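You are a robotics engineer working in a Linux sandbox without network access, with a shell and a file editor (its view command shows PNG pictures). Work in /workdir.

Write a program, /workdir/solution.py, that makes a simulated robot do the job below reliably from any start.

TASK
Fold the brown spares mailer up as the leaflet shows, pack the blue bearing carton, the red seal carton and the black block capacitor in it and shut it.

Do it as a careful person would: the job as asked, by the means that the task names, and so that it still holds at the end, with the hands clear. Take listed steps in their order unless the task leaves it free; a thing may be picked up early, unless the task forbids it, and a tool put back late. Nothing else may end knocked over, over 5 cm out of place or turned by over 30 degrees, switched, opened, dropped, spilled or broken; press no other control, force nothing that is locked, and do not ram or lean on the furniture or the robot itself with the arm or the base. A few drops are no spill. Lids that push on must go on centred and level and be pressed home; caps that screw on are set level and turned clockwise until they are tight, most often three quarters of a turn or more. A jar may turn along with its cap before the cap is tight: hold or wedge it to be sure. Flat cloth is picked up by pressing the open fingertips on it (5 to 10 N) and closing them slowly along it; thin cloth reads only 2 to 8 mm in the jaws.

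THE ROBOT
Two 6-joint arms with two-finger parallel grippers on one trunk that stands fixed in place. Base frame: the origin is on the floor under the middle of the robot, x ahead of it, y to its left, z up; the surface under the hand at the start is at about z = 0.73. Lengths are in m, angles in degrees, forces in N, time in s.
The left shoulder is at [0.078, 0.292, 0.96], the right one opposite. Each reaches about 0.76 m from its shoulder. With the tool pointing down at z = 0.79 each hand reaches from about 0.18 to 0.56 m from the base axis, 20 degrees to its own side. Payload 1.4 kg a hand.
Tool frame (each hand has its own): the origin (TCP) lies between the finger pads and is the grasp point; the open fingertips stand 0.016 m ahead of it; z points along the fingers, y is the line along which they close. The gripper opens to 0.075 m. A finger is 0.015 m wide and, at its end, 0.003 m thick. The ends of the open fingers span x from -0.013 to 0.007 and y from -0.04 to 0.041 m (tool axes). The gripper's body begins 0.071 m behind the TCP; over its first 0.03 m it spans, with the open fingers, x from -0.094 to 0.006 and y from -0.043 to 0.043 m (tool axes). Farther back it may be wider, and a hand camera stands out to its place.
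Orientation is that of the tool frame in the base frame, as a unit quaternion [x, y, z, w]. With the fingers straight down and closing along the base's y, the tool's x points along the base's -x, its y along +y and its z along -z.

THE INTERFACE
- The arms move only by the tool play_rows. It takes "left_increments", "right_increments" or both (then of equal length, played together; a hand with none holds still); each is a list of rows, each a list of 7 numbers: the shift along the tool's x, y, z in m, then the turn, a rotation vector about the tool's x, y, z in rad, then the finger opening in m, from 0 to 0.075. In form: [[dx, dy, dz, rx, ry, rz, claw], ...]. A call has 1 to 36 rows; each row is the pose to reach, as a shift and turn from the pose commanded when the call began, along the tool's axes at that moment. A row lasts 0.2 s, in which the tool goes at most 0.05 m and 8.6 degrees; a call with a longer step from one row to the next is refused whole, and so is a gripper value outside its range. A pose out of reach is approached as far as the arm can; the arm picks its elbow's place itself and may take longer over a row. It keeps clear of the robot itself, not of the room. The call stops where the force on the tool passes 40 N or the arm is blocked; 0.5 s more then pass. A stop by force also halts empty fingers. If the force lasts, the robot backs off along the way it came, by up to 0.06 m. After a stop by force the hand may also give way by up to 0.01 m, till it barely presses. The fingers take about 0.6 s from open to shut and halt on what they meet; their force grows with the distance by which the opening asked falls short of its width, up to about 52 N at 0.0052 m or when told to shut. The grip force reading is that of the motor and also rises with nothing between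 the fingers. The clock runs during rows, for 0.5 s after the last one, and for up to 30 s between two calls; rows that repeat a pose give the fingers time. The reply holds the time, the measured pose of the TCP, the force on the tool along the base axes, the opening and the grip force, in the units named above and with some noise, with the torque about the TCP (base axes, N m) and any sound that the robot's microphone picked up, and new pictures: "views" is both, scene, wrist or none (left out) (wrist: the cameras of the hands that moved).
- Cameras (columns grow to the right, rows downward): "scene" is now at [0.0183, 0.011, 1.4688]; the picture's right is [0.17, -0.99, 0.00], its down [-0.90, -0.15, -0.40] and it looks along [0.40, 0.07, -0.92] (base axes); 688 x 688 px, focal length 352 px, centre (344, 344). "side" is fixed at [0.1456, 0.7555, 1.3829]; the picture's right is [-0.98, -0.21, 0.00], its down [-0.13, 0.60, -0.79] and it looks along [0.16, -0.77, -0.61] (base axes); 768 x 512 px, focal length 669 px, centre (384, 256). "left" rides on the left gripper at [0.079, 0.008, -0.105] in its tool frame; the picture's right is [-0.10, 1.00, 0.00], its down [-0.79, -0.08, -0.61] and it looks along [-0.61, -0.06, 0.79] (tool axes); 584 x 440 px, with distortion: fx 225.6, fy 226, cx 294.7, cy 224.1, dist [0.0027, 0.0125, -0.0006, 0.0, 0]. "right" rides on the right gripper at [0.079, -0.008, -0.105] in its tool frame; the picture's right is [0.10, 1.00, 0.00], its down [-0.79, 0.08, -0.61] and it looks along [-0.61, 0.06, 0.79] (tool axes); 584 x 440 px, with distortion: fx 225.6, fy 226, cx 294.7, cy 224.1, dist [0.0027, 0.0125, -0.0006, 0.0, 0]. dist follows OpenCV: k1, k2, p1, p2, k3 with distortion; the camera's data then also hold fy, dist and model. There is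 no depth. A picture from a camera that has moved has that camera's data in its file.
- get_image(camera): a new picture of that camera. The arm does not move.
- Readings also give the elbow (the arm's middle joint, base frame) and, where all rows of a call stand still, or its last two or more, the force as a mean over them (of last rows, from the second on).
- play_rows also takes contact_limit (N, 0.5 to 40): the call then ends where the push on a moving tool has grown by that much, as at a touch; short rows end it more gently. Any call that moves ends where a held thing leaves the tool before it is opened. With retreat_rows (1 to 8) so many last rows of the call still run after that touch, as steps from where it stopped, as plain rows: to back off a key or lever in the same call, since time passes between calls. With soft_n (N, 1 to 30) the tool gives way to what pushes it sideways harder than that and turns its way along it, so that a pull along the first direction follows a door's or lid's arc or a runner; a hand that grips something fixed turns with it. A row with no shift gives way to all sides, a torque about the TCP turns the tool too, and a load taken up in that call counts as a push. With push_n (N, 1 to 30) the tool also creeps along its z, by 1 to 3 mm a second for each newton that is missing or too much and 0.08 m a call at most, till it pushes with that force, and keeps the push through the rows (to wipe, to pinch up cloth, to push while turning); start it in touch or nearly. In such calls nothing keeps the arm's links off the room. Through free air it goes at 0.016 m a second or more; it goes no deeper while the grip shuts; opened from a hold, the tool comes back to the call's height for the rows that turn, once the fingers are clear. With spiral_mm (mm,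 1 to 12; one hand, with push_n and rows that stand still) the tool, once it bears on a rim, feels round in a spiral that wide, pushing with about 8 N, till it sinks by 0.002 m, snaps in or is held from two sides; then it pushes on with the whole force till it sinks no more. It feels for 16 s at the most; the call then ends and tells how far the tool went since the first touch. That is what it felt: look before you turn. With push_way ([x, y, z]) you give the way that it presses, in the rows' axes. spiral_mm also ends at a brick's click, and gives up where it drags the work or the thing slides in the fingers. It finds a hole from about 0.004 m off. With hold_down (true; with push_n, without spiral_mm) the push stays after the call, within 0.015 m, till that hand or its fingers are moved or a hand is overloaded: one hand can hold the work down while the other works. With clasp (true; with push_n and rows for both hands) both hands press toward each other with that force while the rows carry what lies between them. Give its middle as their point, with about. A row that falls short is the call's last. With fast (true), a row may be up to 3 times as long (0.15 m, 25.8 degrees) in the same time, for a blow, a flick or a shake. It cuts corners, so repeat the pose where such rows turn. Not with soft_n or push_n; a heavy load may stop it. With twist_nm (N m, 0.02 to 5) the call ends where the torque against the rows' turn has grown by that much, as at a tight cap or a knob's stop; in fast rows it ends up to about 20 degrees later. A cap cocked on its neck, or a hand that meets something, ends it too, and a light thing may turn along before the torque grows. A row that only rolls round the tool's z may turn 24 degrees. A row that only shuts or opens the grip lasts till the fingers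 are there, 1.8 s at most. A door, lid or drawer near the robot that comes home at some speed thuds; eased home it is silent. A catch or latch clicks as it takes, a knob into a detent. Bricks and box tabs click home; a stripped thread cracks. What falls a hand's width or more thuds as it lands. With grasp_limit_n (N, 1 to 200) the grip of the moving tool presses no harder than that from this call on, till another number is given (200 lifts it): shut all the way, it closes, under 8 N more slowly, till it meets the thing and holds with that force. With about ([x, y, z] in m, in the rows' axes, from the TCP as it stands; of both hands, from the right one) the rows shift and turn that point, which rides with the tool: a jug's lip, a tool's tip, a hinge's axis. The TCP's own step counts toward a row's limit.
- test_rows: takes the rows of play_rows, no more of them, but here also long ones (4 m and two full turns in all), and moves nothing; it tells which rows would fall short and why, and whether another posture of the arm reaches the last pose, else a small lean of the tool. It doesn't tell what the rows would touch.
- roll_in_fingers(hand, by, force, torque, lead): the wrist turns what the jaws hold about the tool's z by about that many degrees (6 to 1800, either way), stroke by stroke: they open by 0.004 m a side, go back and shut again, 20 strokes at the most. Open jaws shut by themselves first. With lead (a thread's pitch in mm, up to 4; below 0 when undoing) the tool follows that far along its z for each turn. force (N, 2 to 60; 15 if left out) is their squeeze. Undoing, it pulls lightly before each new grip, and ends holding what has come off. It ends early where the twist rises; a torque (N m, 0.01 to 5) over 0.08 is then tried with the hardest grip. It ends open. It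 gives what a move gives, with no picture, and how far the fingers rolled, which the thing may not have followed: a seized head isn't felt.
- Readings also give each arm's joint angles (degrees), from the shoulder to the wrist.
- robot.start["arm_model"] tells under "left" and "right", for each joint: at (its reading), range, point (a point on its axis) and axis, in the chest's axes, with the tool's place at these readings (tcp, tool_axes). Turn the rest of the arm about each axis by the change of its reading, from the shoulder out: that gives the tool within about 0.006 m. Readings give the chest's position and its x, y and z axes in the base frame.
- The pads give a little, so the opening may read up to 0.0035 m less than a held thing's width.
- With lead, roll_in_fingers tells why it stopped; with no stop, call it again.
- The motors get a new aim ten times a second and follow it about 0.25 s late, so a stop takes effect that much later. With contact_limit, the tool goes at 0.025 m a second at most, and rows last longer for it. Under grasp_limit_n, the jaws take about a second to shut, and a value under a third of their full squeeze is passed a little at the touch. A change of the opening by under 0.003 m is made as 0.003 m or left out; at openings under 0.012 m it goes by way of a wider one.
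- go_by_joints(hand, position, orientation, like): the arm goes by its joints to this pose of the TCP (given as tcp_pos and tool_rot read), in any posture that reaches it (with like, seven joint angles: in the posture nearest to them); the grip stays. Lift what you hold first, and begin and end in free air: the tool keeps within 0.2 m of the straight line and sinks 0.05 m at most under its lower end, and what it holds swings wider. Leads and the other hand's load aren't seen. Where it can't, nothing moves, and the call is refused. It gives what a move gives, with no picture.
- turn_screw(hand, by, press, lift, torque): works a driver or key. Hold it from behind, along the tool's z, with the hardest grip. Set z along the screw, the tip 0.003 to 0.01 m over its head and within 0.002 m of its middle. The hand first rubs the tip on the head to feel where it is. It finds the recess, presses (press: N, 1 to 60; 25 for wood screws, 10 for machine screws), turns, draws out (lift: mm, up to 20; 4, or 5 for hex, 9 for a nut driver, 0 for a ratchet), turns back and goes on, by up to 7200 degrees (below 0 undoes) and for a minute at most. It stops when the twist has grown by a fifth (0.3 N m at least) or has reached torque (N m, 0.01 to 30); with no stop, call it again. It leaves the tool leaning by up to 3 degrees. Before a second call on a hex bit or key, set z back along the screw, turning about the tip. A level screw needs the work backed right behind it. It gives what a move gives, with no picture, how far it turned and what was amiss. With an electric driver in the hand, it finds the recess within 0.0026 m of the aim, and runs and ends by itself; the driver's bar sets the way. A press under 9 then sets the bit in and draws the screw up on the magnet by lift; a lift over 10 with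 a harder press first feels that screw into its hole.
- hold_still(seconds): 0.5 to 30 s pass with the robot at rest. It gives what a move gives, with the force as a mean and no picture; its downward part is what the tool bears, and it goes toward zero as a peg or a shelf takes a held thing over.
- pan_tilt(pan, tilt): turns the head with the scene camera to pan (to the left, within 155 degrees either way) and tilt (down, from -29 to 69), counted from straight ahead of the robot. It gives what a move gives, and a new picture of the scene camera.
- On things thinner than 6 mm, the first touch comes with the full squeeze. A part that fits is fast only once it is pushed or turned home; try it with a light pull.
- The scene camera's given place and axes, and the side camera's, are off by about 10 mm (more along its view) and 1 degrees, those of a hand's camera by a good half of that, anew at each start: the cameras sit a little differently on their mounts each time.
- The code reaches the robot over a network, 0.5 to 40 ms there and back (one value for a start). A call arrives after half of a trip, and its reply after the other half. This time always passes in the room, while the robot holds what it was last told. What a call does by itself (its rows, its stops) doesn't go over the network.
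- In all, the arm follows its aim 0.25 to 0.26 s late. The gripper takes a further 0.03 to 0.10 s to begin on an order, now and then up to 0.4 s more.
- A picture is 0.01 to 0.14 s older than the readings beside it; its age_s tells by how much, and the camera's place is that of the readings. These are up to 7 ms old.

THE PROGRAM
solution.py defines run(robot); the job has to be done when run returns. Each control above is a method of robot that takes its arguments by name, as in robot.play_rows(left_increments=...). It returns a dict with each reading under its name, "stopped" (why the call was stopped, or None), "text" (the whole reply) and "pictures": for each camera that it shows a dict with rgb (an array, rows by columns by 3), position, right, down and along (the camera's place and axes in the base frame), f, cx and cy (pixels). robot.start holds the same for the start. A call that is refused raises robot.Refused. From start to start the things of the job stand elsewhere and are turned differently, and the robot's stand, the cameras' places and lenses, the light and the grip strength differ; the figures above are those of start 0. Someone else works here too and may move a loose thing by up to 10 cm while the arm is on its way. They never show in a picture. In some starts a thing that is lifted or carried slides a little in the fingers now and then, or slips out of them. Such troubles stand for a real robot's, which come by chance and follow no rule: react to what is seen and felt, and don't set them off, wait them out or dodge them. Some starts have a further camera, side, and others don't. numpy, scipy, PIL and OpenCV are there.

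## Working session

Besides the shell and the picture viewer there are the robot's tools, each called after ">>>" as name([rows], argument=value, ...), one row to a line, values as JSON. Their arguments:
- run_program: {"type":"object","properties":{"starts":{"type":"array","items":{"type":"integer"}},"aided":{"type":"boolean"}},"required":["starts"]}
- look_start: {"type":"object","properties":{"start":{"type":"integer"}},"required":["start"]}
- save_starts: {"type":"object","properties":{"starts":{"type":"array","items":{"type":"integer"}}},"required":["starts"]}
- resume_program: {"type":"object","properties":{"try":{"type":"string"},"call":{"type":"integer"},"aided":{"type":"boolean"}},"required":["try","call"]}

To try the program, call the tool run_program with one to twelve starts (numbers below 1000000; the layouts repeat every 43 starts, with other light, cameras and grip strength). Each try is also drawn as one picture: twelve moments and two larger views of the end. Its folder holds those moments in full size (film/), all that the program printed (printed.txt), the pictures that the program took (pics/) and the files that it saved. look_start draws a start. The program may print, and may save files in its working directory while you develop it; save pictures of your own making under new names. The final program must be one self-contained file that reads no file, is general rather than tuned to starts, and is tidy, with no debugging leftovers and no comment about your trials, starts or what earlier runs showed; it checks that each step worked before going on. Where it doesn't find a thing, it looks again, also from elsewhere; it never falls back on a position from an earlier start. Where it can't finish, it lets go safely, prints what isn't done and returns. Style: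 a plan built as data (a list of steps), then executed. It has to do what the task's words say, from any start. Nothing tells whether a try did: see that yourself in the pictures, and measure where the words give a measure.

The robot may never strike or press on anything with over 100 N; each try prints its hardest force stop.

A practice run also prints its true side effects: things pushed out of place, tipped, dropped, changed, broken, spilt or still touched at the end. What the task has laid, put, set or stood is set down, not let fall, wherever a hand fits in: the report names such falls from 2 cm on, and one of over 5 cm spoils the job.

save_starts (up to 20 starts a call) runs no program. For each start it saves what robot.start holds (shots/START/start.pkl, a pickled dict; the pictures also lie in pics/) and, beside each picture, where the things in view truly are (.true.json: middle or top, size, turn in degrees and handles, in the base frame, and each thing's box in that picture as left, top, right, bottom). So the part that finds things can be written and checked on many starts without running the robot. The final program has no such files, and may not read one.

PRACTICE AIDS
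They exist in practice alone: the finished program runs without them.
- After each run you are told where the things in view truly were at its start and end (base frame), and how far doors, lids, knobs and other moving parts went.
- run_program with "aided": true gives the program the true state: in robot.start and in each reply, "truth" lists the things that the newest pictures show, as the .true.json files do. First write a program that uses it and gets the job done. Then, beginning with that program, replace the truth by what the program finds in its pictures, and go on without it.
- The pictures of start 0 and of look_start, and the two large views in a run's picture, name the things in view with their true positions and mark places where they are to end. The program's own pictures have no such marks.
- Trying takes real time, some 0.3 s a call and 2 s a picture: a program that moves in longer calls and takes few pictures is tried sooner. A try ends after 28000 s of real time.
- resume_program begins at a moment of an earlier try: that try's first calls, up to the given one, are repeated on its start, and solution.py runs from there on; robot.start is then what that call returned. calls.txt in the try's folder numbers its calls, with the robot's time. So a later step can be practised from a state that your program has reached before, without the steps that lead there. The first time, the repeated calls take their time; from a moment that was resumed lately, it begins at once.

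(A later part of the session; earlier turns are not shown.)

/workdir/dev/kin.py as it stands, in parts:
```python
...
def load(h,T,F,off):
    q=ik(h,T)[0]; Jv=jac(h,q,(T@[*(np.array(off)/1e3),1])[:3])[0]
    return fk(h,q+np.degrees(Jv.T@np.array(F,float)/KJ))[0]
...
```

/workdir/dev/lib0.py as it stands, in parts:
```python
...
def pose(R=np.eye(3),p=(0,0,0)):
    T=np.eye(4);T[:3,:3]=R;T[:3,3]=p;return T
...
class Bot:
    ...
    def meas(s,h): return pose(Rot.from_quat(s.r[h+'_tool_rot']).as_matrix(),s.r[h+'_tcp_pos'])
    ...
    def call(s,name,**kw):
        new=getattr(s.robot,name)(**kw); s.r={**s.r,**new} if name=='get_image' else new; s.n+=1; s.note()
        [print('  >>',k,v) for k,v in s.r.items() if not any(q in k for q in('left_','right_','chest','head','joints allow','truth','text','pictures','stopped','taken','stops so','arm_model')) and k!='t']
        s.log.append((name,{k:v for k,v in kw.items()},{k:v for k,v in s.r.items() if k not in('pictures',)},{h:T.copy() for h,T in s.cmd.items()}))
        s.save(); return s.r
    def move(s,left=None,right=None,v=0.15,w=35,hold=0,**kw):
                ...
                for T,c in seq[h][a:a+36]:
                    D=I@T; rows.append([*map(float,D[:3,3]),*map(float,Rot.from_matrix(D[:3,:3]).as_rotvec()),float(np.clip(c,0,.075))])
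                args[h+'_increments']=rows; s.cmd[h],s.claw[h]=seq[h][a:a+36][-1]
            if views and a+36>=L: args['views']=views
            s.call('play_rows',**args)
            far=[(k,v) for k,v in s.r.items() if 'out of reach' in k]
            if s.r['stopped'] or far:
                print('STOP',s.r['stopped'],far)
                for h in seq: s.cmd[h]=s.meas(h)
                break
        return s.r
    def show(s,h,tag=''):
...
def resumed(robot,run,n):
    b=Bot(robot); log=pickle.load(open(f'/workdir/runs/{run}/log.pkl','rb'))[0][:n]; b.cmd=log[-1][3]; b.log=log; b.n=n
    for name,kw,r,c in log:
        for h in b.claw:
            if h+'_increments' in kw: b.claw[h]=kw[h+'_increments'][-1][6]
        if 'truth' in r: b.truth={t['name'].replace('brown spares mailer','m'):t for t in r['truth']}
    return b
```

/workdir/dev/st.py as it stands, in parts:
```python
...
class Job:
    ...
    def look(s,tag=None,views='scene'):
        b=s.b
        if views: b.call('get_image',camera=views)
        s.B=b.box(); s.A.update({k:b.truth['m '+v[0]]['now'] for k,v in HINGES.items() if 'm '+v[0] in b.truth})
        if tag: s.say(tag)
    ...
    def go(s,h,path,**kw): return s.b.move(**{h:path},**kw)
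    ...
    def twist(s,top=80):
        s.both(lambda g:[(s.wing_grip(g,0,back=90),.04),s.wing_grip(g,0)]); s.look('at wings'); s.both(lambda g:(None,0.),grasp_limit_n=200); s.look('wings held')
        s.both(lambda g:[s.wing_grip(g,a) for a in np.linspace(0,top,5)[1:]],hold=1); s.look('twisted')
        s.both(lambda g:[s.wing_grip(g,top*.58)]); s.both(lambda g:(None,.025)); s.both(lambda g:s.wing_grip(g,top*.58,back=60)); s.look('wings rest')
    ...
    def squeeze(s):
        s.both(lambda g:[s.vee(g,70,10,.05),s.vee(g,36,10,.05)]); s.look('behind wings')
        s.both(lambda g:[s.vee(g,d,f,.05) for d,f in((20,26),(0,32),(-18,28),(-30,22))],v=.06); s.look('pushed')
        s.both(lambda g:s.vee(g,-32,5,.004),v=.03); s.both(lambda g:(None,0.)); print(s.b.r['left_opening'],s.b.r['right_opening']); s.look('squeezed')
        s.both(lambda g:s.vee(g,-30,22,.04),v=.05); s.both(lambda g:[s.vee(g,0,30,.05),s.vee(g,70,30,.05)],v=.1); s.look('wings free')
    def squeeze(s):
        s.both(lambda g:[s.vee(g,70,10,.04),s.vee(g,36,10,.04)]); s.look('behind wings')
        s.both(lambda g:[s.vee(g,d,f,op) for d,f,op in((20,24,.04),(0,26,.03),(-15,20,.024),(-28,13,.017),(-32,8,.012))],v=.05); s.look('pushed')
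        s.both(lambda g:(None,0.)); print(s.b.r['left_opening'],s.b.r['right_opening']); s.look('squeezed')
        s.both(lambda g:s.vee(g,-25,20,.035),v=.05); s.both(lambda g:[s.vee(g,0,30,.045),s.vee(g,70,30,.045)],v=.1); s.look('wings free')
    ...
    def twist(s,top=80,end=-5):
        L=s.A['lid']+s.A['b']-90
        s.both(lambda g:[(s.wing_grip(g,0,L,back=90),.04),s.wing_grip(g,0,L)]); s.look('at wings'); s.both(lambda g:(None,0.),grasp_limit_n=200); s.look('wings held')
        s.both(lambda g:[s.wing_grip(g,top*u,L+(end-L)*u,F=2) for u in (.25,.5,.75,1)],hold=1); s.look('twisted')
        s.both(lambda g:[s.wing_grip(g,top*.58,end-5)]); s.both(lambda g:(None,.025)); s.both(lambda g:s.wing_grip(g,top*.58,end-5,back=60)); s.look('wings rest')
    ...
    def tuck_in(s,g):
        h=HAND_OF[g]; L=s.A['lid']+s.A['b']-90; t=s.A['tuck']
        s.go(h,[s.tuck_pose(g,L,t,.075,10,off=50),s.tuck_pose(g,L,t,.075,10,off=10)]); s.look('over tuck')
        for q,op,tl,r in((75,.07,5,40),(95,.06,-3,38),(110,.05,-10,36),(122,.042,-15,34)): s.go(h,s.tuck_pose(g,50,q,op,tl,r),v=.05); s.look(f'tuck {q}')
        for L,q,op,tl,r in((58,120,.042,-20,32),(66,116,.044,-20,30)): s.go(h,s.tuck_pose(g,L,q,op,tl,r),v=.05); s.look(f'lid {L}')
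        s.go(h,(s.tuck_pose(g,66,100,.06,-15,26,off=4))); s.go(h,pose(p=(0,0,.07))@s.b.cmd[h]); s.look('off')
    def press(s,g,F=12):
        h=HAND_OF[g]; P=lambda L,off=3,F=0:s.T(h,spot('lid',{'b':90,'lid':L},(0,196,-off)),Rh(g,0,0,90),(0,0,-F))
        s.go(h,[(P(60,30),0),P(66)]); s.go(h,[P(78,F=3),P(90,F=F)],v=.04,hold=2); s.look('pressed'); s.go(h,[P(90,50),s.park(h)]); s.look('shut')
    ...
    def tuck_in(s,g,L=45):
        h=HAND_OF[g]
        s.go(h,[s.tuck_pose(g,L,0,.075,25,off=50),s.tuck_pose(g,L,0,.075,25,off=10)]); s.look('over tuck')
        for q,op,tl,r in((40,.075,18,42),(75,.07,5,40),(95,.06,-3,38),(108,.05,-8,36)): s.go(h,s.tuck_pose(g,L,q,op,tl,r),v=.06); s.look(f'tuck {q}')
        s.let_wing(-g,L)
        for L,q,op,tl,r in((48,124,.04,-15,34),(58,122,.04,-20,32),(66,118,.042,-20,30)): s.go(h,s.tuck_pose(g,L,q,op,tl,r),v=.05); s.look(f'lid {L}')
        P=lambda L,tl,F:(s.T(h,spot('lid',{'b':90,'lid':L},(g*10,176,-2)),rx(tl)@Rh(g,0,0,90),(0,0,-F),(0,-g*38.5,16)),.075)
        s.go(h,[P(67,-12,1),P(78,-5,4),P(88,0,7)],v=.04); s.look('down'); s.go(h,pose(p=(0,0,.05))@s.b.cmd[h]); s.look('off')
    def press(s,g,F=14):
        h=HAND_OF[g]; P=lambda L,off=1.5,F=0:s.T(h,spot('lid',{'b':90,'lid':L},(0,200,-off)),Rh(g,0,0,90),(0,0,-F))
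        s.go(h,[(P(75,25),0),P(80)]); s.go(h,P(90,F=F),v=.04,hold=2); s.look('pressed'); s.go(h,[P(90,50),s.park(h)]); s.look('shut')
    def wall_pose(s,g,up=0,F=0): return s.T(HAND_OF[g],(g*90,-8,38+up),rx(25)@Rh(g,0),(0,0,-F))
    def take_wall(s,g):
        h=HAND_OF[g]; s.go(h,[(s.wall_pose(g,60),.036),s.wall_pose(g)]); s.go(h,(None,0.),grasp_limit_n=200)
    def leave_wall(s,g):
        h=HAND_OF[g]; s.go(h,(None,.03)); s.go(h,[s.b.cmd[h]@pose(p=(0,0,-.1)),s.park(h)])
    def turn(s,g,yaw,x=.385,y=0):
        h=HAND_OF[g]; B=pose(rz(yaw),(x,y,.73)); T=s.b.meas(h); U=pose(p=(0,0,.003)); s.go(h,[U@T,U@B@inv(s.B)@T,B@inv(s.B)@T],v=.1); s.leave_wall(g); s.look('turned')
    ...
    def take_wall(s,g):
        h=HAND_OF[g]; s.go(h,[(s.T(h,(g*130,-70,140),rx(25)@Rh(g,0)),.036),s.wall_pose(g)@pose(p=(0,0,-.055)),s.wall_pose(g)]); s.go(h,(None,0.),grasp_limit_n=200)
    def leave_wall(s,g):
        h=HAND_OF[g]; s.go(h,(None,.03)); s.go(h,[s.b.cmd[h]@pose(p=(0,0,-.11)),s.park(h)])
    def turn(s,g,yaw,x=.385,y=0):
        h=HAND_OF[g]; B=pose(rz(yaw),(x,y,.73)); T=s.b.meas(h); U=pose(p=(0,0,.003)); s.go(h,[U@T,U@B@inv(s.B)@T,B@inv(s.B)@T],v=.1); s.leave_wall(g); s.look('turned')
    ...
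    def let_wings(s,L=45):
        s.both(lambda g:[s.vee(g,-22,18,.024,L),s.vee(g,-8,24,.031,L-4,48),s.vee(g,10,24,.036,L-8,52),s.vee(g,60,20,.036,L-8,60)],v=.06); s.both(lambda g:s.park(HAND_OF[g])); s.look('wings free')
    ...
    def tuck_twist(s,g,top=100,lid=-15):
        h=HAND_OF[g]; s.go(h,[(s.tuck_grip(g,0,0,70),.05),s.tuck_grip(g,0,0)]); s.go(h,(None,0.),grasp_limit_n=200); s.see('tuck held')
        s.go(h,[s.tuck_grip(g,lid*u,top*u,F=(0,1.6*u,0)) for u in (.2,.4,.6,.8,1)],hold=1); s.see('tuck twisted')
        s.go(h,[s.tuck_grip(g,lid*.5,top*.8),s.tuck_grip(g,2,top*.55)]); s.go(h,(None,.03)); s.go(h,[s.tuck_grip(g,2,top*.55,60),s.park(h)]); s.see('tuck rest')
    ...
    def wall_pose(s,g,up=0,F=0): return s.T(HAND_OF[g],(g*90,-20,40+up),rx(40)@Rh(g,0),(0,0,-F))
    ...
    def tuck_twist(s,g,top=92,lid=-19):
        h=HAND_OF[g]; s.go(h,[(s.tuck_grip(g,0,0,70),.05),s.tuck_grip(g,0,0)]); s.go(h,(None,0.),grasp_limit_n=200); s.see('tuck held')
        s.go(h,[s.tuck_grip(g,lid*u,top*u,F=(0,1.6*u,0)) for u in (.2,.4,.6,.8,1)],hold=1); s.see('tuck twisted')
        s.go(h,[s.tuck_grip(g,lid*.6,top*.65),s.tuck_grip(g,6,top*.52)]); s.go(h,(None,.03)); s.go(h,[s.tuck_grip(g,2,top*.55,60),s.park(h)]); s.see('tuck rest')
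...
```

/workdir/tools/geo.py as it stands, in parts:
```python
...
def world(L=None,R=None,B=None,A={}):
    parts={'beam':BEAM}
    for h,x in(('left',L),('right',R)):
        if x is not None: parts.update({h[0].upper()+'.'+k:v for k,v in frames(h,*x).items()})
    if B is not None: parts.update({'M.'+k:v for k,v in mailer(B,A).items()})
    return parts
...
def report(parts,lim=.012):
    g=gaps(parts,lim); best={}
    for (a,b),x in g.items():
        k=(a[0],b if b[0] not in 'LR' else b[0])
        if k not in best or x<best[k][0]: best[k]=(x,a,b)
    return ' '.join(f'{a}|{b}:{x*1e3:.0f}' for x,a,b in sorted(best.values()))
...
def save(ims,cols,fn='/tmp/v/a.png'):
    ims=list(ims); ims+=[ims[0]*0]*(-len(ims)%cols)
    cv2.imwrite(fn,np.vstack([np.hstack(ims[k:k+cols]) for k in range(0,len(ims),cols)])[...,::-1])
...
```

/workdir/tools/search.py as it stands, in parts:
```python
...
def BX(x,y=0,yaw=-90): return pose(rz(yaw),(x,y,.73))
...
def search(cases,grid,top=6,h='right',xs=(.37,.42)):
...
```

```bash
cd /workdir; python3 - <<'E'
from PIL import Image
ims=[Image.open(f'runs/046_start29/pics/{n}_scene.png').crop((170,200,520,520)).resize((700,640),Image.LANCZOS) for n in(272,278)]
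W=Image.new('RGB',(1400,640))
for i,m in enumerate(ims): W.paste(m,(700*i,0))
W.save('/tmp/v.png')
E
cat tools/geo.py tools/search.py; cat tools/sim.py
```

```text
"""offline clearance model: convex pieces of the arms, the beam and the mailer"""
import numpy as np, mujoco, cv2
from scipy.spatial import ConvexHull
exec(open('/workdir/dev/lib0.py').read()); exec(open('/workdir/dev/kin.py').read())
def boxv(x,y,z): return np.array([(a,b,c) for a in x for b in y for c in z],float)
def cyl(ax,c,r,lo,hi,n=14):
    t=np.linspace(0,2*np.pi,n,endpoint=False); P=[]
    for h in(lo,hi):
        for a in t:
            p=[c[0]+r*np.cos(a),c[1]+r*np.sin(a)]; p.insert(ax,h); P.append(p)
    return np.array(P)
def slab(rows): return np.array([(x,y,z) for z,x0,x1,t in rows for x in(x0,x1) for y in(0,t)],float)
FING=[slab([(16,-7,6.5,3),(0,-17,7,5),(-10,-27,7,7)]),slab([(-10,-27,7,7),(-30,-46,7,15),(-42,-60,7,20)]),slab([(-42,-60,7,20),(-52,-77,7,24)]),slab([(-52,-77,7,24),(-58,-96,7,25),(-71,-96,7,25)])]
HAND={'plate':boxv((-97,10),(-50,50),(-90,-71)),'body':cyl(2,(-44,0),31,-200,-90),'bump':boxv((-96,-70),(-16,16),(-121,-90)),'stalk':boxv((-15,80),(-10,10),(-134,-122)),'cam':boxv((66,103),(-22,22),(-140,-102))}
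# link4 frame: origin W, z=u, y=n, x=a5(-x is where the motor sticks out)
L4={'m5':np.vstack([cyl(0,(0,0),32,-92,-36),boxv((-92,-36),(-32,32),(-50,-49))]),'m4':np.vstack([cyl(1,(0,-74),36,-38,38),boxv((-40,30),(-38,38),(-45,-44))])}
ARM={'fore':cyl(2,(0,0),42,-20,230)}
def frames(h,T,op):
    q=ik(h,T)[0]; _,P,A=fk(h,q); n=A[1]; u=unit(P[4]-P[3]); f=unit(P[3]-P[2]); g=unit(P[2]-P[1])
    out={}
    for k,v in HAND.items(): out[k]=(v,T)
    for s in(1,-1):
        for i,v in enumerate(FING): out[f'f{"pm"[s<0]}{i}']=(v*[1,s,1],T@pose(p=(0,s*op/2,0)))
    F=pose(np.column_stack([np.cross(n,u),n,u]),P[4])
    for k,v in L4.items(): out[k]=(v,F)
    out['fore']=(ARM['fore'],pose(np.column_stack([np.cross(n,f),n,f]),P[2]))
    out['upper']=(cyl(2,(0,0),45,0,290),pose(np.column_stack([np.cross(n,g),n,g]),P[1]))
    return out
BEAM=(boxv((-80,155),(-430,430),(795,880)),np.eye(4))
def plate(pts): return np.array([(x,y,z) for x,y in pts for z in(-1.5,1.5)],float)
def hinge(p,ax,a): 
    R=Rot.from_rotvec(np.radians(a)*np.array(ax,float)).as_matrix(); p=np.array(p)/1e3; return pose(R,p-R@p)
def mailer(B,A={}):
    g=lambda k:A.get(k,0); O=B@pose(p=(0,0,.0015)); out={}
    rect=lambda x0,x1,y0,y1:plate([(x0,y0),(x1,y0),(x1,y1),(x0,y1)])
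    out['base']=(rect(-93.3,93.3,-51.6,51.6),O)
    for w,sy in(('f',-1),('b',1)):
        W=O@hinge((0,sy*51.6,0),(sy,0,0),g(w)); out[w]=(rect(-90,90,sy*51.6,sy*114.5),W)
        for k,sx in(('l',-1),('r',1)):
            out['e'+w+k]=(plate([(sx*x,sy*y) for x,y in((90,54),(137,55),(137,97),(112,110),(90,111))]),W@hinge((sx*90,0,0),(0,-sx,0),g('e'+w+k)))
    L=W@hinge((0,114.5,0),(1,0,0),g('lid')); out['lid']=(rect(-82.2,82.2,114.5,214),L)
    out['tuck']=(plate([(sx*x,y) for sx in(1,-1) for x,y in((77.5,214),(77.5,248),(71,263.5),(55.5,270))]),L@hinge((0,214,0),(1,0,0),g('tuck')))
    for k,sx in(('l',-1),('r',1)):
        out['w'+k]=(plate([(sx*x,y) for x,y in((82.2,116),(103,123),(122,138),(136,159),(136,187),(82.2,207))]),L@hinge((sx*82.2,0,0),(0,-sx,0),g('w'+k)))
        S=O@hinge((sx*93.3,0,0),(0,-sx,0),g('o'+k)); out['o'+k]=(rect(sx*93.3,sx*156.3,-51.6,51.6),S)
        S=S@hinge((sx*156.3,0,0),(0,-sx,0),g('t'+k)); out['t'+k]=(rect(sx*156.3,sx*163.1,-49,49),S)
        S=S@hinge((sx*163.1,0,0),(0,-sx,0),g('i'+k)); out['i'+k]=(plate([(sx*163.1,-48),(sx*224,-45.5),(sx*224,45.5),(sx*163.1,48)]),S)
    return out
_M={}
def scene(parts):
    key=tuple(parts)
    if key not in _M:
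        a=''.join(f'<mesh name="m{i}" vertex="{" ".join(map(str,(v/1e3).ravel()))}"/>' for i,(v,_) in enumerate(parts.values()))
        b=''.join(f'<body mocap="true"><geom type="mesh" mesh="m{i}"/></body>' for i in range(len(parts)))
        m=mujoco.MjModel.from_xml_string(f'<mujoco><asset>{a}</asset><worldbody>{b}</worldbody></mujoco>'); _M[key]=(m,mujoco.MjData(m))
    m,d=_M[key]
    for i,(_,T) in enumerate(parts.values()): d.mocap_pos[i]=T[:3,3]; d.mocap_quat[i]=np.roll(Rot.from_matrix(T[:3,:3]).as_quat(),1)
    mujoco.mj_kinematics(m,d); return m,d
def world(L=None,R=None,B=None,A={}):
    parts={'beam':BEAM}
    for h,x in(('left',L),('right',R)):
        if x is not None: parts.update({h[0].upper()+'.'+k:v for k,v in frames(h,*x).items()})
    if B is not None: parts.update({'M.'+k:v for k,v in mailer(B,A).items()})
    return parts
def gaps(parts,lim=.03):
    m,d=scene(parts); N=list(parts); out={}
    C=d.geom_xpos; rb=m.geom_rbound
    for i,a in enumerate(N):
        if a[:2] not in('L.','R.'): continue
        v,T=parts[a]; zmin=((v/1e3)@T[2,:3]+T[2,3]).min()-.73
        if zmin<lim and not a.endswith('0'): out[(a,'table')]=zmin
        for j,b in enumerate(N):
            if b[:2]==a[:2] or (b[:2]=='L.') or (b=='beam' and a.endswith('upper')): continue
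            if np.linalg.norm(C[i]-C[j])>rb[i]+rb[j]+lim: continue
            x=mujoco.mj_geomDistance(m,d,i,j,lim,None)
            if x<lim: out[(a,b)]=x
    return out
def report(parts,lim=.012):
    g=gaps(parts,lim); best={}
    for (a,b),x in g.items():
        k=(a[0],b if b[0] not in 'LR' else b[0])
        if k not in best or x<best[k][0]: best[k]=(x,a,b)
    return ' '.join(f'{a}|{b}:{x*1e3:.0f}' for x,a,b in sorted(best.values()))
def proj(pic,P):
    d=P-np.array(pic['position']); z=d@np.array(pic['along'])
    return np.stack([d@np.array(pic['right'])/z*pic['f']+pic['cx'],d@np.array(pic['down'])/z*pic['f']+pic['cy']],-1)
def overlay(pic,parts,S=2,gam=.6):
    im=cv2.resize(((pic['rgb']/255.)**gam*255).astype('uint8'),None,fx=S,fy=S,interpolation=cv2.INTER_CUBIC)
    for k,(v,T) in parts.items():
        P=(v/1e3)@T[:3,:3].T+T[:3,3]
        if ((P-pic['position'])@np.array(pic['along'])).min()<.01: continue
        uv=(proj(pic,P)+.0)*S; cv2.polylines(im,[cv2.convexHull(uv.astype('i4'))],True,(255,0,0) if k[0]!='M' else (0,255,255),1)
    return im
def draw(parts,eye,at,size=(600,500),f=1400):
    a=unit(np.array(at)-eye); r=unit(np.cross(a,[0,0,1.]) if abs(a[2])<.999 else [0,-1,0]); dn=np.cross(a,r)
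    pic=dict(position=np.array(eye,float),along=a,right=r,down=dn,f=f,cx=size[0]/2,cy=size[1]/2)
    im=np.full((size[1],size[0],3),235,'uint8'); zb=np.zeros(size[::-1]); X,Y=np.meshgrid(np.arange(size[0]),np.arange(size[1]))
    ray=np.stack([(X-pic['cx'])/f,(Y-pic['cy'])/f],-1)@np.array([r,dn])+a
    for k,(v,T) in parts.items():
        P=(v/1e3)@T[:3,:3].T+T[:3,3]
        if ((P-eye)@a).min()<.02: continue
        H=ConvexHull(P); uv=proj(pic,P); col=np.array({'M':(215,165,100),'L':(110,150,230),'R':(110,200,120)}.get(k[0],(120,120,120)))
        for s,e in zip(H.simplices,H.equations):
            dd=e[:3]@eye+e[3]
            if dd<=0: continue
            mk=np.zeros(size[::-1],'uint8'); cv2.fillConvexPoly(mk,np.round(uv[s]).astype('i4'),1); yy,xx=np.nonzero(mk)
            iz=-(ray[yy,xx]@e[:3])/dd; iz=np.minimum(iz,1/((P[s]-eye)@a).min()); ok=iz>zb[yy,xx]; zb[yy[ok],xx[ok]]=iz[ok]
            im[yy[ok],xx[ok]]=col*(.55+.45*abs(e[:3]@unit([.3,.5,.8])))
    return im
def save(ims,cols,fn='/tmp/v/a.png'):
    ims=list(ims); ims+=[ims[0]*0]*(-len(ims)%cols)
    cv2.imwrite(fn,np.vstack([np.hstack(ims[k:k+cols]) for k in range(0,len(ims),cols)])[...,::-1])
_D=np.random.default_rng(0).normal(size=(1500,3)); _D/=np.linalg.norm(_D,axis=1)[:,None]; _N={}
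def _hull(v,T):
    k=v.tobytes()
    if k not in _N: _N[k]=np.unique(ConvexHull(v).equations[:,:3].round(4),axis=0)
    P=(v/1e3)@T[:3,:3].T+T[:3,3]; c=P.mean(0); return P,_N[k]@T[:3,:3].T,c,np.linalg.norm(P-c,axis=1).max()
def gaps(parts,lim=.03):
    H={k:_hull(*v) for k,v in parts.items()}; out={}
    for a,(P,n,c,r) in H.items():
        if a[:2] not in('L.','R.'): continue
        if P[:,2].min()-.73<lim and not a.endswith('0'): out[(a,'table')]=P[:,2].min()-.73
        for b,(Q,m,e,q) in H.items():
            if b[:2]==a[:2] or b[:2]=='L.' or (b=='beam' and a.endswith('upper')) or np.linalg.norm(c-e)>r+q+lim: continue
            D=np.vstack([n,-m]); x=((Q@D.T).min(0)-(P@D.T).max(0)).max()
            if x<lim: x=max(x,((Q@_D.T).min(0)-(P@_D.T).max(0)).max())
            if x<lim: out[(a,b)]=x
    return out
exec(open('/workdir/tools/geo.py').read())
import itertools
def BX(x,y=0,yaw=-90): return pose(rz(yaw),(x,y,.73))
def margin(h,T):
    q,L=ik(h,T); m=np.minimum(q-LO,HI-q); m[2]=99
    return min(m.min(),(0.514-L)*1e3)
def clear(parts,who,skip=(),lim=.03):
    g=gaps(parts,lim); g={k:v for k,v in g.items() if (k[0][0]==who or k[1][0]==who) and not (k[0][2]=='f' and k[0][-1] in '01' and k[0][3] in 'pm' and (k[1] in skip))}
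    if not g: return lim*1e3,None
    k=min(g,key=g.get); return g[k]*1e3,k
def search(cases,grid,top=6,h='right',xs=(.37,.42)):
    out=[]
    for prm in itertools.product(*grid):
        worst=(99,None); jm=99
        for x in xs:
            B=BX(x)
            for i,(L,R,Bm,A,skip) in enumerate(cases(B,*prm)):
                jm=min(jm,margin(h,(R if h=='right' else L)[0]))
            if jm<4: break
        if jm<4: continue
        for x in xs:
            for i,(L,R,Bm,A,skip) in enumerate(cases(BX(x),*prm)):
                c,k=clear(world(L,R,Bm,A),h[0].upper(),skip)
                if c<worst[0]: worst=(c,(i,)+(k or ()))
                if c<-8: break
            if worst[0]<-8: break
        out.append((worst[0],jm,prm,worst[1]))
    out.sort(key=lambda o:-min(o[0],o[1]*2))
    for o in out[:top]: print(f'clear {o[0]:.0f} joint {o[1]:.0f}',o[2],o[3])
def on(B,A,part,p): return (inv(B)@mailer(B,A)[part][1]@[*(np.array(p)/1e3),1])[:3]*1e3
"""local stand-in for the robot and the mailer, from measured figures"""
exec(open('/workdir/tools/search.py').read())
Q0=np.array([0,0,13.76,-13.76,90,0])
PARTS={'f':('front wall','base',(0,-51.6,0),(-1,0,0),180),'b':('back wall','base',(0,51.6,0),(1,0,0),180),'lid':('lid','b',(0,114.5,0),(1,0,0),164),'tuck':('tuck flap','lid',(0,214,0),(1,0,0),155)}
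for k,sx,n in(('l',-1,'left'),('r',1,'right')):
    a=(0,-sx,0)
    PARTS.update({'ef'+k:(n+' front ear','f',(sx*90,0,0),a,57),'eb'+k:(n+' back ear','b',(sx*90,0,0),a,57),'w'+k:(n+' lid wing','lid',(sx*82.2,0,0),a,91),
     'o'+k:(n+' outer wall','base',(sx*93.3,0,0),a,103),'t'+k:(n+' wall top','o'+k,(sx*156.3,0,0),a,98),'i'+k:(n+' inner wall','t'+k,(sx*163.1,0,0),a,96)})
def vec(v): return ' '.join(f'{x:.6g}' for x in np.ravel(v))
class Sim:
    class Refused(Exception): pass
    def __init__(s,B,A={},seed=0,err=0,items=(),rest=None,mu=.8,kc=1.43):
        rng=s.rng=np.random.default_rng(seed); meshes=[]
        def geom(n,v,**kw):
            meshes.append(f'<mesh name="{n}" vertex="{vec(v/1e3)}"/>'); return f'<geom name="{n}" type="mesh" mesh="{n}" '+' '.join(f'{k}="{x}"' for k,x in kw.items())+'/>'
        arms=''
        for h,sg in SIGN.items():
            H=h[0].upper(); c=dict(contype=2 if sg>0 else 4,conaffinity=1+(4 if sg>0 else 2),mass=.01,friction='.5 .005 .0001')
            J=lambda i,ax:f'<joint name="{H}{i}" axis="{vec(ax)}" stiffness="{KJ[i]}" damping="{KJ[i]*.09}" armature="{KJ[i]*.003}" frictionloss="{(.5,.5,.5,.04,.04,.03)[i]}"/><inertial pos="0 0 0" mass=".2" diaginertia="1e-4 1e-4 1e-4"/>'
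            fing=''.join(f'<body gravcomp="1"><joint name="{H}f{p}" type="slide" axis="0 {t} 0" armature="2" damping="150"/>'+''.join(geom(f'{H}.f{p}{i}',v*[1,t,1],**{**c,'friction':f'{mu} .004 .0001','condim':4}) for i,v in enumerate(FING))+'</body>' for p,t in(('p',1),('m',-1)))
            arms+=f'<body pos=".06 {.3*sg} .96" gravcomp="1">{J(0,(0,0,-sg))}<body pos=".02 0 0" gravcomp="1">{J(1,(0,1,0))}<body pos="0 0 .264" gravcomp="1">{J(2,(0,1,0))}{geom(H+".fore",ARM["fore"],**c)}<body pos="0 0 .2523" gravcomp="1">{J(3,(0,1,0))}'+''.join(geom(H+'.'+k,v+[0,0,73.9],**c) for k,v in L4.items())+f'<body pos="0 0 .0739" gravcomp="1">{J(4,(-sg,0,0))}<body gravcomp="1">{J(5,(0,0,-sg))}<body name="{H}" pos=".0442 0 .1663" gravcomp="1">'+''.join(geom(H+'.'+k,v,**c) for k,v in HAND.items())+fing+'</body>'*7
        M=mailer(np.eye(4)); M['base']=(M['base'][0]*[91.8/93.3,1,1],0)
        for k in 'lr': M['i'+k]=(np.clip(M['i'+k][0],-221.5,221.5),0)
        card=dict(density=150,friction='.45 .005 .0001',contype=1,conaffinity=1)
        def tree(k):
            o=geom('M.'+k,M[k][0],**card)
            for n,(_,par,p,ax,w) in PARTS.items():
                if par==k: o+=f'<body name="{n}"><joint name="{n}" pos="{vec(np.array(p)/1e3)}" axis="{vec(ax)}" stiffness="{kc*w/1e3}" damping="{kc*w/1e3*.03}" armature="2e-5" range="-60 182"/>{tree(n)}</body>'
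            return o
        its=''.join(f'<body name="{n}" pos="{p[0]} {p[1]} {.73+z[2]/2}" euler="0 0 {a}"><freejoint/><geom name="I.{n}" type="box" size="{vec(np.array(z)/2)}" mass=".04" friction=".5 .005 .0001"/></body>' for n,p,a,z in items)
        ex=''.join(f'<exclude body1="o{k}" body2="i{k}"/>' for k in 'lr')
        body=f'<body name="base"><freejoint name="box"/>{tree("base")}</body>'+its+arms+geom('beam',BEAM[0],contype=0,conaffinity=7)
        s.m=m=mujoco.MjModel.from_xml_string(f'<mujoco><option timestep=".002" integrator="implicitfast" cone="elliptic" impratio="50"><flag multiccd="enable"/></option><default><geom solref=".005 1" solimp=".95 .99 .001"/></default><asset>{"".join(meshes)}</asset><worldbody><geom name="table" type="plane" size="2 2 1" pos="0 0 .73" friction=".45 .005 .0001" conaffinity="7"/>{body}</worldbody><contact>{ex}</contact><equality>'+''.join(f'<joint joint1="{H}fp" joint2="{H}fm"/>' for H in 'LR')+'</equality></mujoco>')
        s.d=d=mujoco.MjData(m); ad=lambda n:m.joint(n).qposadr[0]
        d.qpos[:7]=[*(B[:3,3]+[0,0,.0015]),*np.roll(Rot.from_matrix(B[:3,:3]).as_quat(),1)]
        s.ci=np.array([ad(k) for k in PARTS]); d.qpos[s.ci]=m.qpos_spring[s.ci]=np.radians([A.get(k,0) for k in PARTS])
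        s.ji={h:np.array([ad(f'{h[0].upper()}{i}') for i in range(6)]) for h in SIGN}; s.fi={h:[m.joint(h[0].upper()+'f'+p) for p in 'pm'] for h in SIGN}
        s.E={h:pose(Rot.from_rotvec(np.radians(rng.normal(0,2*err,3))).as_matrix(),rng.normal(0,.002*err,3)*[1,1,.7]) for h in SIGN}
        s.cmd={h:tip_pose(DOWN,[.28,.25*g,.95]) for h,g in SIGN.items()}; s.claw={h:.075 for h in SIGN}; s.aim=dict(s.claw); s.lim={h:52 for h in SIGN}; s.items=items
        for h in SIGN:
            s.set(h,s.cmd[h]); d.qpos[s.ji[h]]=m.qpos_spring[s.ji[h]]
            for j in s.fi[h]: d.qpos[j.qposadr[0]]=.0375
        s.gn=[m.geom(i).name for i in range(m.ngeom)]; s.touch={}; s.hi=np.degrees(d.qpos[s.ci]); s.film=[]; s.F={h:np.zeros(3) for h in SIGN}; s.peak=0; s.latch={}
        mujoco.mj_forward(m,d); s.start=s.reply()
    def set(s,h,T):
        q=ik(h,T@s.E[h])[0]; s.m.qpos_spring[s.ji[h]]=np.radians(np.clip(q,LO,HI)-Q0)
    def tool(s,h): b=s.d.body(h[0].upper()); return pose(b.xmat.reshape(3,3),b.xpos)
    def op(s,h): return sum(s.d.qpos[j.qposadr[0]] for j in s.fi[h])
    def ang(s): return dict(zip(PARTS,np.degrees(s.d.qpos[s.ci])))
    def box(s): b=s.d.body('base'); return pose(b.xmat.reshape(3,3),b.xpos)@pose(p=(0,0,-.0015))
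    def tick(s):
        m,d=s.m,s.d
        for _ in range(5):
            for h in SIGN:
                s.aim[h]+=np.clip(s.claw[h]-s.aim[h],-.0005,.0005); f=np.clip(1e4*((s.aim[h] or -.003)-s.op(h)),-s.lim[h],40)
                if s.op(h)<=0: f=max(f,-2e4*s.op(h))
                for j in s.fi[h]: d.qfrc_applied[j.dofadr[0]]=f
            mujoco.mj_step(m,d,2)
        q=d.qpos[s.ci]; p=m.qpos_spring[s.ci]; y=np.radians(14.5); s.hi=np.maximum(s.hi,np.degrees(q))
        m.qpos_spring[s.ci]=np.where(q<p-y*1.5,p-.62*(p-y*1.5-q)*.2,np.maximum(p,np.minimum(.62*(q-y),.52*q)))
        f6=np.zeros(6); F={h:np.zeros(3) for h in SIGN}; acc={}
        for i,c in enumerate(d.contact[:d.ncon]):
            a,b=s.gn[c.geom1],s.gn[c.geom2]
            if a[:2] not in('L.','R.') and b[:2] not in('L.','R.'): continue
            mujoco.mj_contactForce(m,d,i,f6); f=c.frame.reshape(3,3).T@f6[:3]; k=tuple(sorted((a,b),key=lambda n:n[:2] not in('L.','R.'))); acc[k]=acc.get(k,0)+f6[0]
            for h in SIGN: H=h[0].upper()+'.'; F[h]+=f*((b[:2]==H)-(a[:2]==H))
        for k,f in acc.items(): s.touch[k]=max(s.touch.get(k,0),f)
        for h in SIGN: s.F[h]=.7*s.F[h]+.3*F[h]; s.peak=max(s.peak,np.linalg.norm(s.F[h]))
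    def reply(s,stopped=None,**ex):
        r=dict(t=round(s.d.time,1),stopped=stopped,pictures={},**ex); B=s.box()
        for h in SIGN:
            T=s.tool(h)@inv(s.E[h]); r.update({h+'_tcp_pos':list(T[:3,3]),h+'_tool_rot':list(Rot.from_matrix(T[:3,:3]).as_quat()),h+'_opening':round(max(s.op(h),0),4),h+'_force':list((s.F[h]+s.rng.normal(0,.6,3)).round(1)),h+'_finger_force':round(-s.d.qfrc_applied[s.fi[h][0].dofadr[0]],1)})
        yaw=lambda R:round(np.degrees(np.arctan2(R[1,0],R[0,0])))
        r['truth']=[dict(name='m',centre=list((B[:3,3]+[0,0,.001]).round(3)),yaw=yaw(B),tilt=round(np.degrees(np.arccos(min(B[2,2],1)))))]+[dict(name='m '+PARTS[k][0],now=round(a,1)) for k,a in s.ang().items()]+[dict(name=n,centre=list(s.d.body(n).xpos.round(3)),yaw=yaw(s.d.body(n).xmat.reshape(3,3)),size=z) for n,_,_,z in s.items]
        return r
    def wait(s,t):
        for _ in range(int(t/.02)): s.tick()
    def hold_still(s,seconds): s.wait(seconds); return s.reply()
    def get_image(s,camera): return s.reply()
    def pan_tilt(s,pan,tilt): return s.reply()
    def play_rows(s,left_increments=None,right_increments=None,grasp_limit_n=None,views=None):
        R={h:r for h,r in(('left',left_increments),('right',right_increments)) if r}; C={h:s.cmd[h] for h in R}; prev={h:np.zeros(6) for h in R}
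        for h in R:
            if grasp_limit_n: s.lim[h]=min(52,grasp_limit_n)
        P=lambda h,v:C[h]@pose(Rot.from_rotvec(v[3:]).as_matrix(),v[:3])
        for i in range(len(next(iter(R.values())))):
            row={h:np.array(R[h][i][:6]) for h in R}; shut=False
            for h in R:
                if margin(h,P(h,row[h]))<-1: s.wait(.5); return s.reply(**{h+' hand out of reach':f'row {i+1} {ik(h,P(h,row[h]))}'})
                shut|=abs(s.claw[h]-R[h][i][6])>.002 and np.allclose(row[h],prev[h],atol=1e-6); s.claw[h]=R[h][i][6]
            for k in range(1,11):
                for h in R: s.cmd[h]=P(h,prev[h]+(row[h]-prev[h])*k/10); s.set(h,s.cmd[h])
                s.tick()
                if max(np.linalg.norm(s.F[h]) for h in R)>40 and k==10:
                    for h in R: s.cmd[h]=s.tool(h)@inv(s.E[h]); s.set(h,s.cmd[h])
                    s.wait(.5); return s.reply('force')
            if shut: s.wait(.8)
            prev=row
        s.wait(.5); return s.reply()
    def parts(s):
        out={}; m,d=s.m,s.d
        for i,n in enumerate(s.gn):
            if n in('table','beam') or n.endswith('fore'): continue
            k=m.geom_dataid[i]; v=m.mesh_vert[m.mesh_vertadr[k]:m.mesh_vertadr[k]+m.mesh_vertnum[k]] if k>=0 else boxv(*[(-z,z) for z in m.geom_size[i]])
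            out[n]=(v*1e3,pose(d.geom_xmat[i].reshape(3,3).copy(),d.geom_xpos[i].copy()))
        return out
    def snap(s): s.film.append((s.parts(),s.box()))
    def sheet(s,eye=(.35,-.5,.4),cols=4,size=(400,330),f=750,at=(0,.02,.07),last=12):
        save([draw(p,(B0@[*eye,1])[:3],(B0@[*at,1])[:3],size,f) for p,B in s.film[-last:] for B0 in[pose(rz(-90),[*B[:2,3],.73])]],cols)
    def hits(s,lim=.5):
        o=' '.join(f'{a}|{b[2:] if b[:2]=="M." else b}:{f:.0f}' for (a,b),f in sorted(s.touch.items()) if f>lim); s.touch={}; return o
```

View /tmp/v.png

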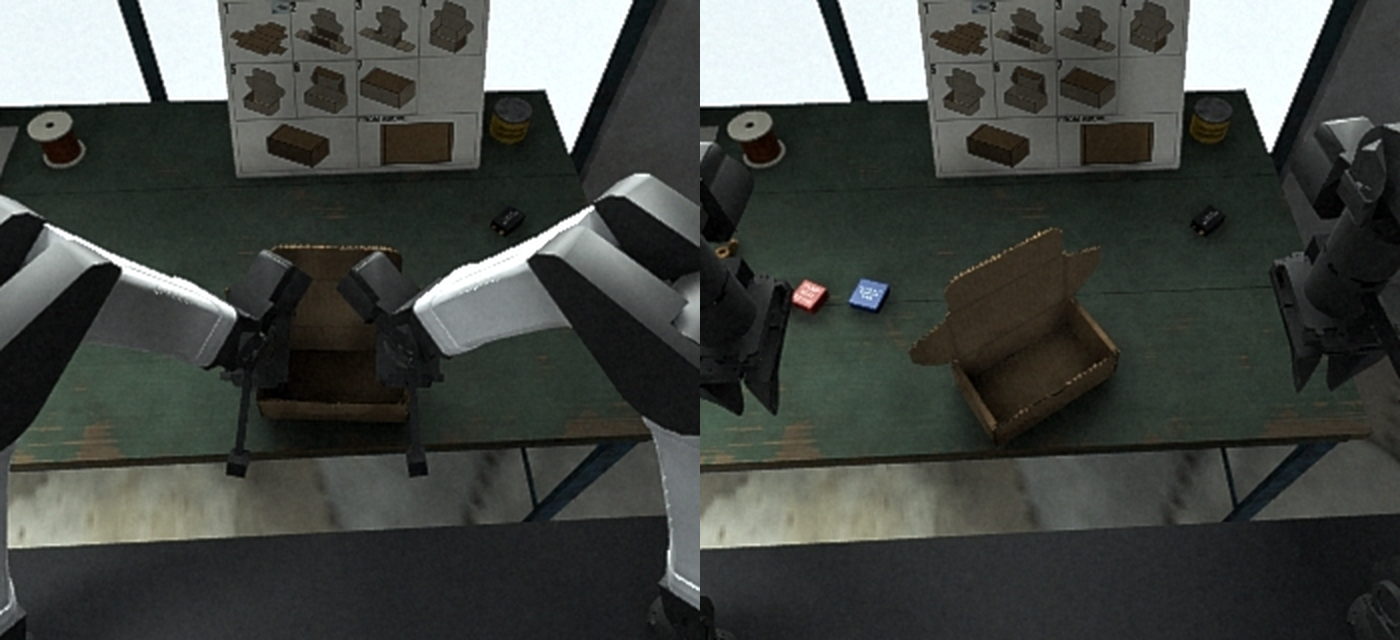

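```bash
cd /workdir; cat > /tmp/c1.py <<'E'
exec(open('/workdir/tools/search.py').read())
log=pickle.load(open('/workdir/runs/046_start29/log.pkl','rb'))[0]
A=dict(f=90,b=90,efl=90,efr=90,ebl=90,ebr=90,ol=90,tl=80,il=100,tr=80,ir=100); A['or']=90
B=BX(.386,.002,-59); C=log[231][3]['left']
for i,r in enumerate(log[232][1]['left_increments']):
    T=C@pose(Rot.from_rotvec(r[3:6]).as_matrix(),r[:3]); x=report(world((T,.044),None,B,A),0.0)
    if x: print(i,x)
E
python3 /tmp/c1.py
python3 - <<'E'
import re
s=open('/workdir/dev/lib0.py').read()
s=s.replace("""                for h in seq: s.cmd[h]=s.meas(h)
                break""","""                for h in seq: s.cmd[h]=s.meas(h)
                if getattr(s,'strict',False): raise SystemExit('stopped')
                break""")
open('/workdir/dev/lib0.py','w').write(s)
E
cat > dev/e24.py <<'E'
def run(robot):
    b=resumed(robot,'044_start29',223); b.strict=True; J=Job(b); J.only=('lid','tuck','wl','wr')
    try:
        J.take_wall(1); J.turn(1,-90,keep=True); J.go('right',J.wall_pose(1,0,6)); J.tuck_twist(-1); J.leave_wall(1); J.look('left wall')
        J.twist(); J.squeeze(50); J.let_wings(50); J.tuck_in(-1); J.press(-1); b.call('hold_still',seconds=5); J.look('later')
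    except SystemExit as e: print(e); J.look('abort')
E
cat dev/lib0.py dev/kin.py dev/st.py dev/e24.py > solution.py
```

```text
9 L.plate|M.tuck:-16 L.fm1|M.wl:-9
10 L.plate|M.tuck:-12
11 L.plate|M.tuck:-6
```

>>> resume_program(try="044_start29", call=223, aided=true)

```text
start 29: the program ran to its end; ended at 408 s after 3 calls; force stops 0; side effects: none; picture: runs/047_start29/film.png
truly, at the start (base frame, m): brown spares mailer middle [0.42, -0.002, 0.731], turned -89.0 degrees; blue bearing carton middle [0.528, 0.243, 0.738], turned 72.0 degrees; brown spares mailer inside top [0.424, -0.002, 0.733], turned -89.0 degrees; red seal carton middle [0.53, 0.33, 0.74], turned -118.0 degrees; black block capacitor middle [0.648, -0.285, 0.739], turned 131.0 degrees; brown spares mailer right front ear middle [0.341, -0.116, 0.731], turned to -0.0 degrees (shut 90.0, open 0.0); brown spares mailer right wall top middle [0.424, -0.161, 0.731], turned to -0.0 degrees (shut 90.0, open 0.0); brown spares mailer right outer wall middle [0.423, -0.127, 0.731], turned to -0.0 degrees (shut 90.0, open 0.0); brown spares mailer right inner wall middle [0.425, -0.195, 0.731], turned to -0.0 degrees (shut 90.0, open 0.0); brown spares mailer right back ear middle [0.504, -0.112, 0.731], turned to 0.0 degrees (shut 90.0, open 0.0); brown spares mailer front wall middle [0.337, -0.004, 0.731], turned to 0.0 degrees (shut 90.0, open 0.0); brown spares mailer back wall middle [0.503, 0.001, 0.731], turned to -0.0 degrees (shut 90.0, open 0.0); brown spares mailer right lid wing middle [0.587, -0.102, 0.731], turned to 0.0 degrees (shut 90.0, open 0.0); large former block middle [0.42, 0.49, 0.736], turned -8.0 degrees; brown spares mailer left front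 ear middle [0.335, 0.109, 0.731], turned to -0.0 degrees (shut 90.0, open 0.0); brown spares mailer lid middle [0.584, 0.003, 0.731], turned to -0.0 degrees (shut 90.0, open 0.0)
truly, at the end (base frame, m): brown spares mailer middle [0.381, 0.003, 0.731], turned -94.0 degrees; blue bearing carton middle [0.528, 0.243, 0.738], turned 72.0 degrees; brown spares mailer inside top [0.385, 0.003, 0.733], turned -94.0 degrees; red seal carton middle [0.53, 0.33, 0.74], turned -118.0 degrees; black block capacitor middle [0.648, -0.285, 0.739], turned 131.0 degrees; brown spares mailer right wall top middle [0.375, -0.087, 0.795], turned to 79.9 degrees (shut 90.0, open 0.0); brown spares mailer right front ear middle [0.344, -0.085, 0.763], turned to 89.4 degrees (shut 90.0, open 0.0); brown spares mailer right inner wall middle [0.375, -0.083, 0.765], turned to 99.4 degrees (shut 90.0, open 0.0); brown spares mailer right outer wall middle [0.375, -0.09, 0.763], turned to 89.6 degrees (shut 90.0, open 0.0); brown spares mailer right lid wing middle [0.427, -0.105, 0.844], turned to 0.3 degrees (shut 90.0, open 0.0); brown spares mailer front wall middle [0.328, 0.007, 0.763], turned to 87.0 degrees (shut 90.0, open 0.0); brown spares mailer lid middle [0.435, -0.001, 0.844], turned to -1.5 degrees (shut 90.0, open 0.0); brown spares mailer back wall middle [0.433, 0.0, 0.763], turned to 89.4 degrees (shut 90.0, open 0.0); brown spares mailer tuck flap middle [0.437, -0.001, 0.922], turned to 0.3 degrees (shut 90.0, open 0.0); brown spares mailer left wall top middle [0.387, 0.093, 0.795], turned to 79.5 degrees (shut 90.0, open 0.0); brown spares mailer left front ear middle [0.357, 0.095, 0.763], turned to 89.4 degrees (shut 90.0, open 0.0)
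truly, parts that move: brown spares mailer right front ear turns from 90 (shut) to 0 (open) degrees: -0 at the start, -0 to 89.4 on the way, 89.4 at the end; brown spares mailer right wall top turns from 90 (shut) to 0 (open) degrees: -0 at the start, -0 to 79.9 on the way, 79.9 at the end; brown spares mailer right outer wall turns from 90 (shut) to 0 (open) degrees: -0 at the start, -0 to 89.6 on the way, 89.6 at the end; brown spares mailer right inner wall turns from 90 (shut) to 0 (open) degrees: -0 at the start, -0 to 99.4 on the way, 99.4 at the end; brown spares mailer right back ear turns from 90 (shut) to 0 (open) degrees: 0 at the start, 0 to 0 on the way, 0 at the end; brown spares mailer front wall turns from 90 (shut) to 0 (open) degrees: 0 at the start, 0 to 87 on the way, 87 at the end; brown spares mailer back wall turns from 90 (shut) to 0 (open) degrees: -0 at the start, -0 to 89.4 on the way, 89.4 at the end; brown spares mailer right lid wing turns from 90 (shut) to 0 (open) degrees: 0 at the start, 0 to 0.3 on the way, 0.3 at the end
  >> right hand out of reach, approached as far as the arm can row 9 (row 9: the arm would meet the robot's body; short by 0.013 m and 0.0 degrees)
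STOP None [('right hand out of reach, approached as far as the arm can', "row 9 (row 9: the arm would meet the robot's body; short by 0.013 m and 0.0 degrees)")]
stopped
  >> right hand out of reach, approached as far as the arm can row 9 (row 9: the arm would meet the robot's body; short by 0.013 m and 0.0 degrees)
226 abort  | 0.381 0.003 0.731 -94.0 0 | l[-259 -128  198][0 0 0] r[ 97 -64  93][2 0 0]
```

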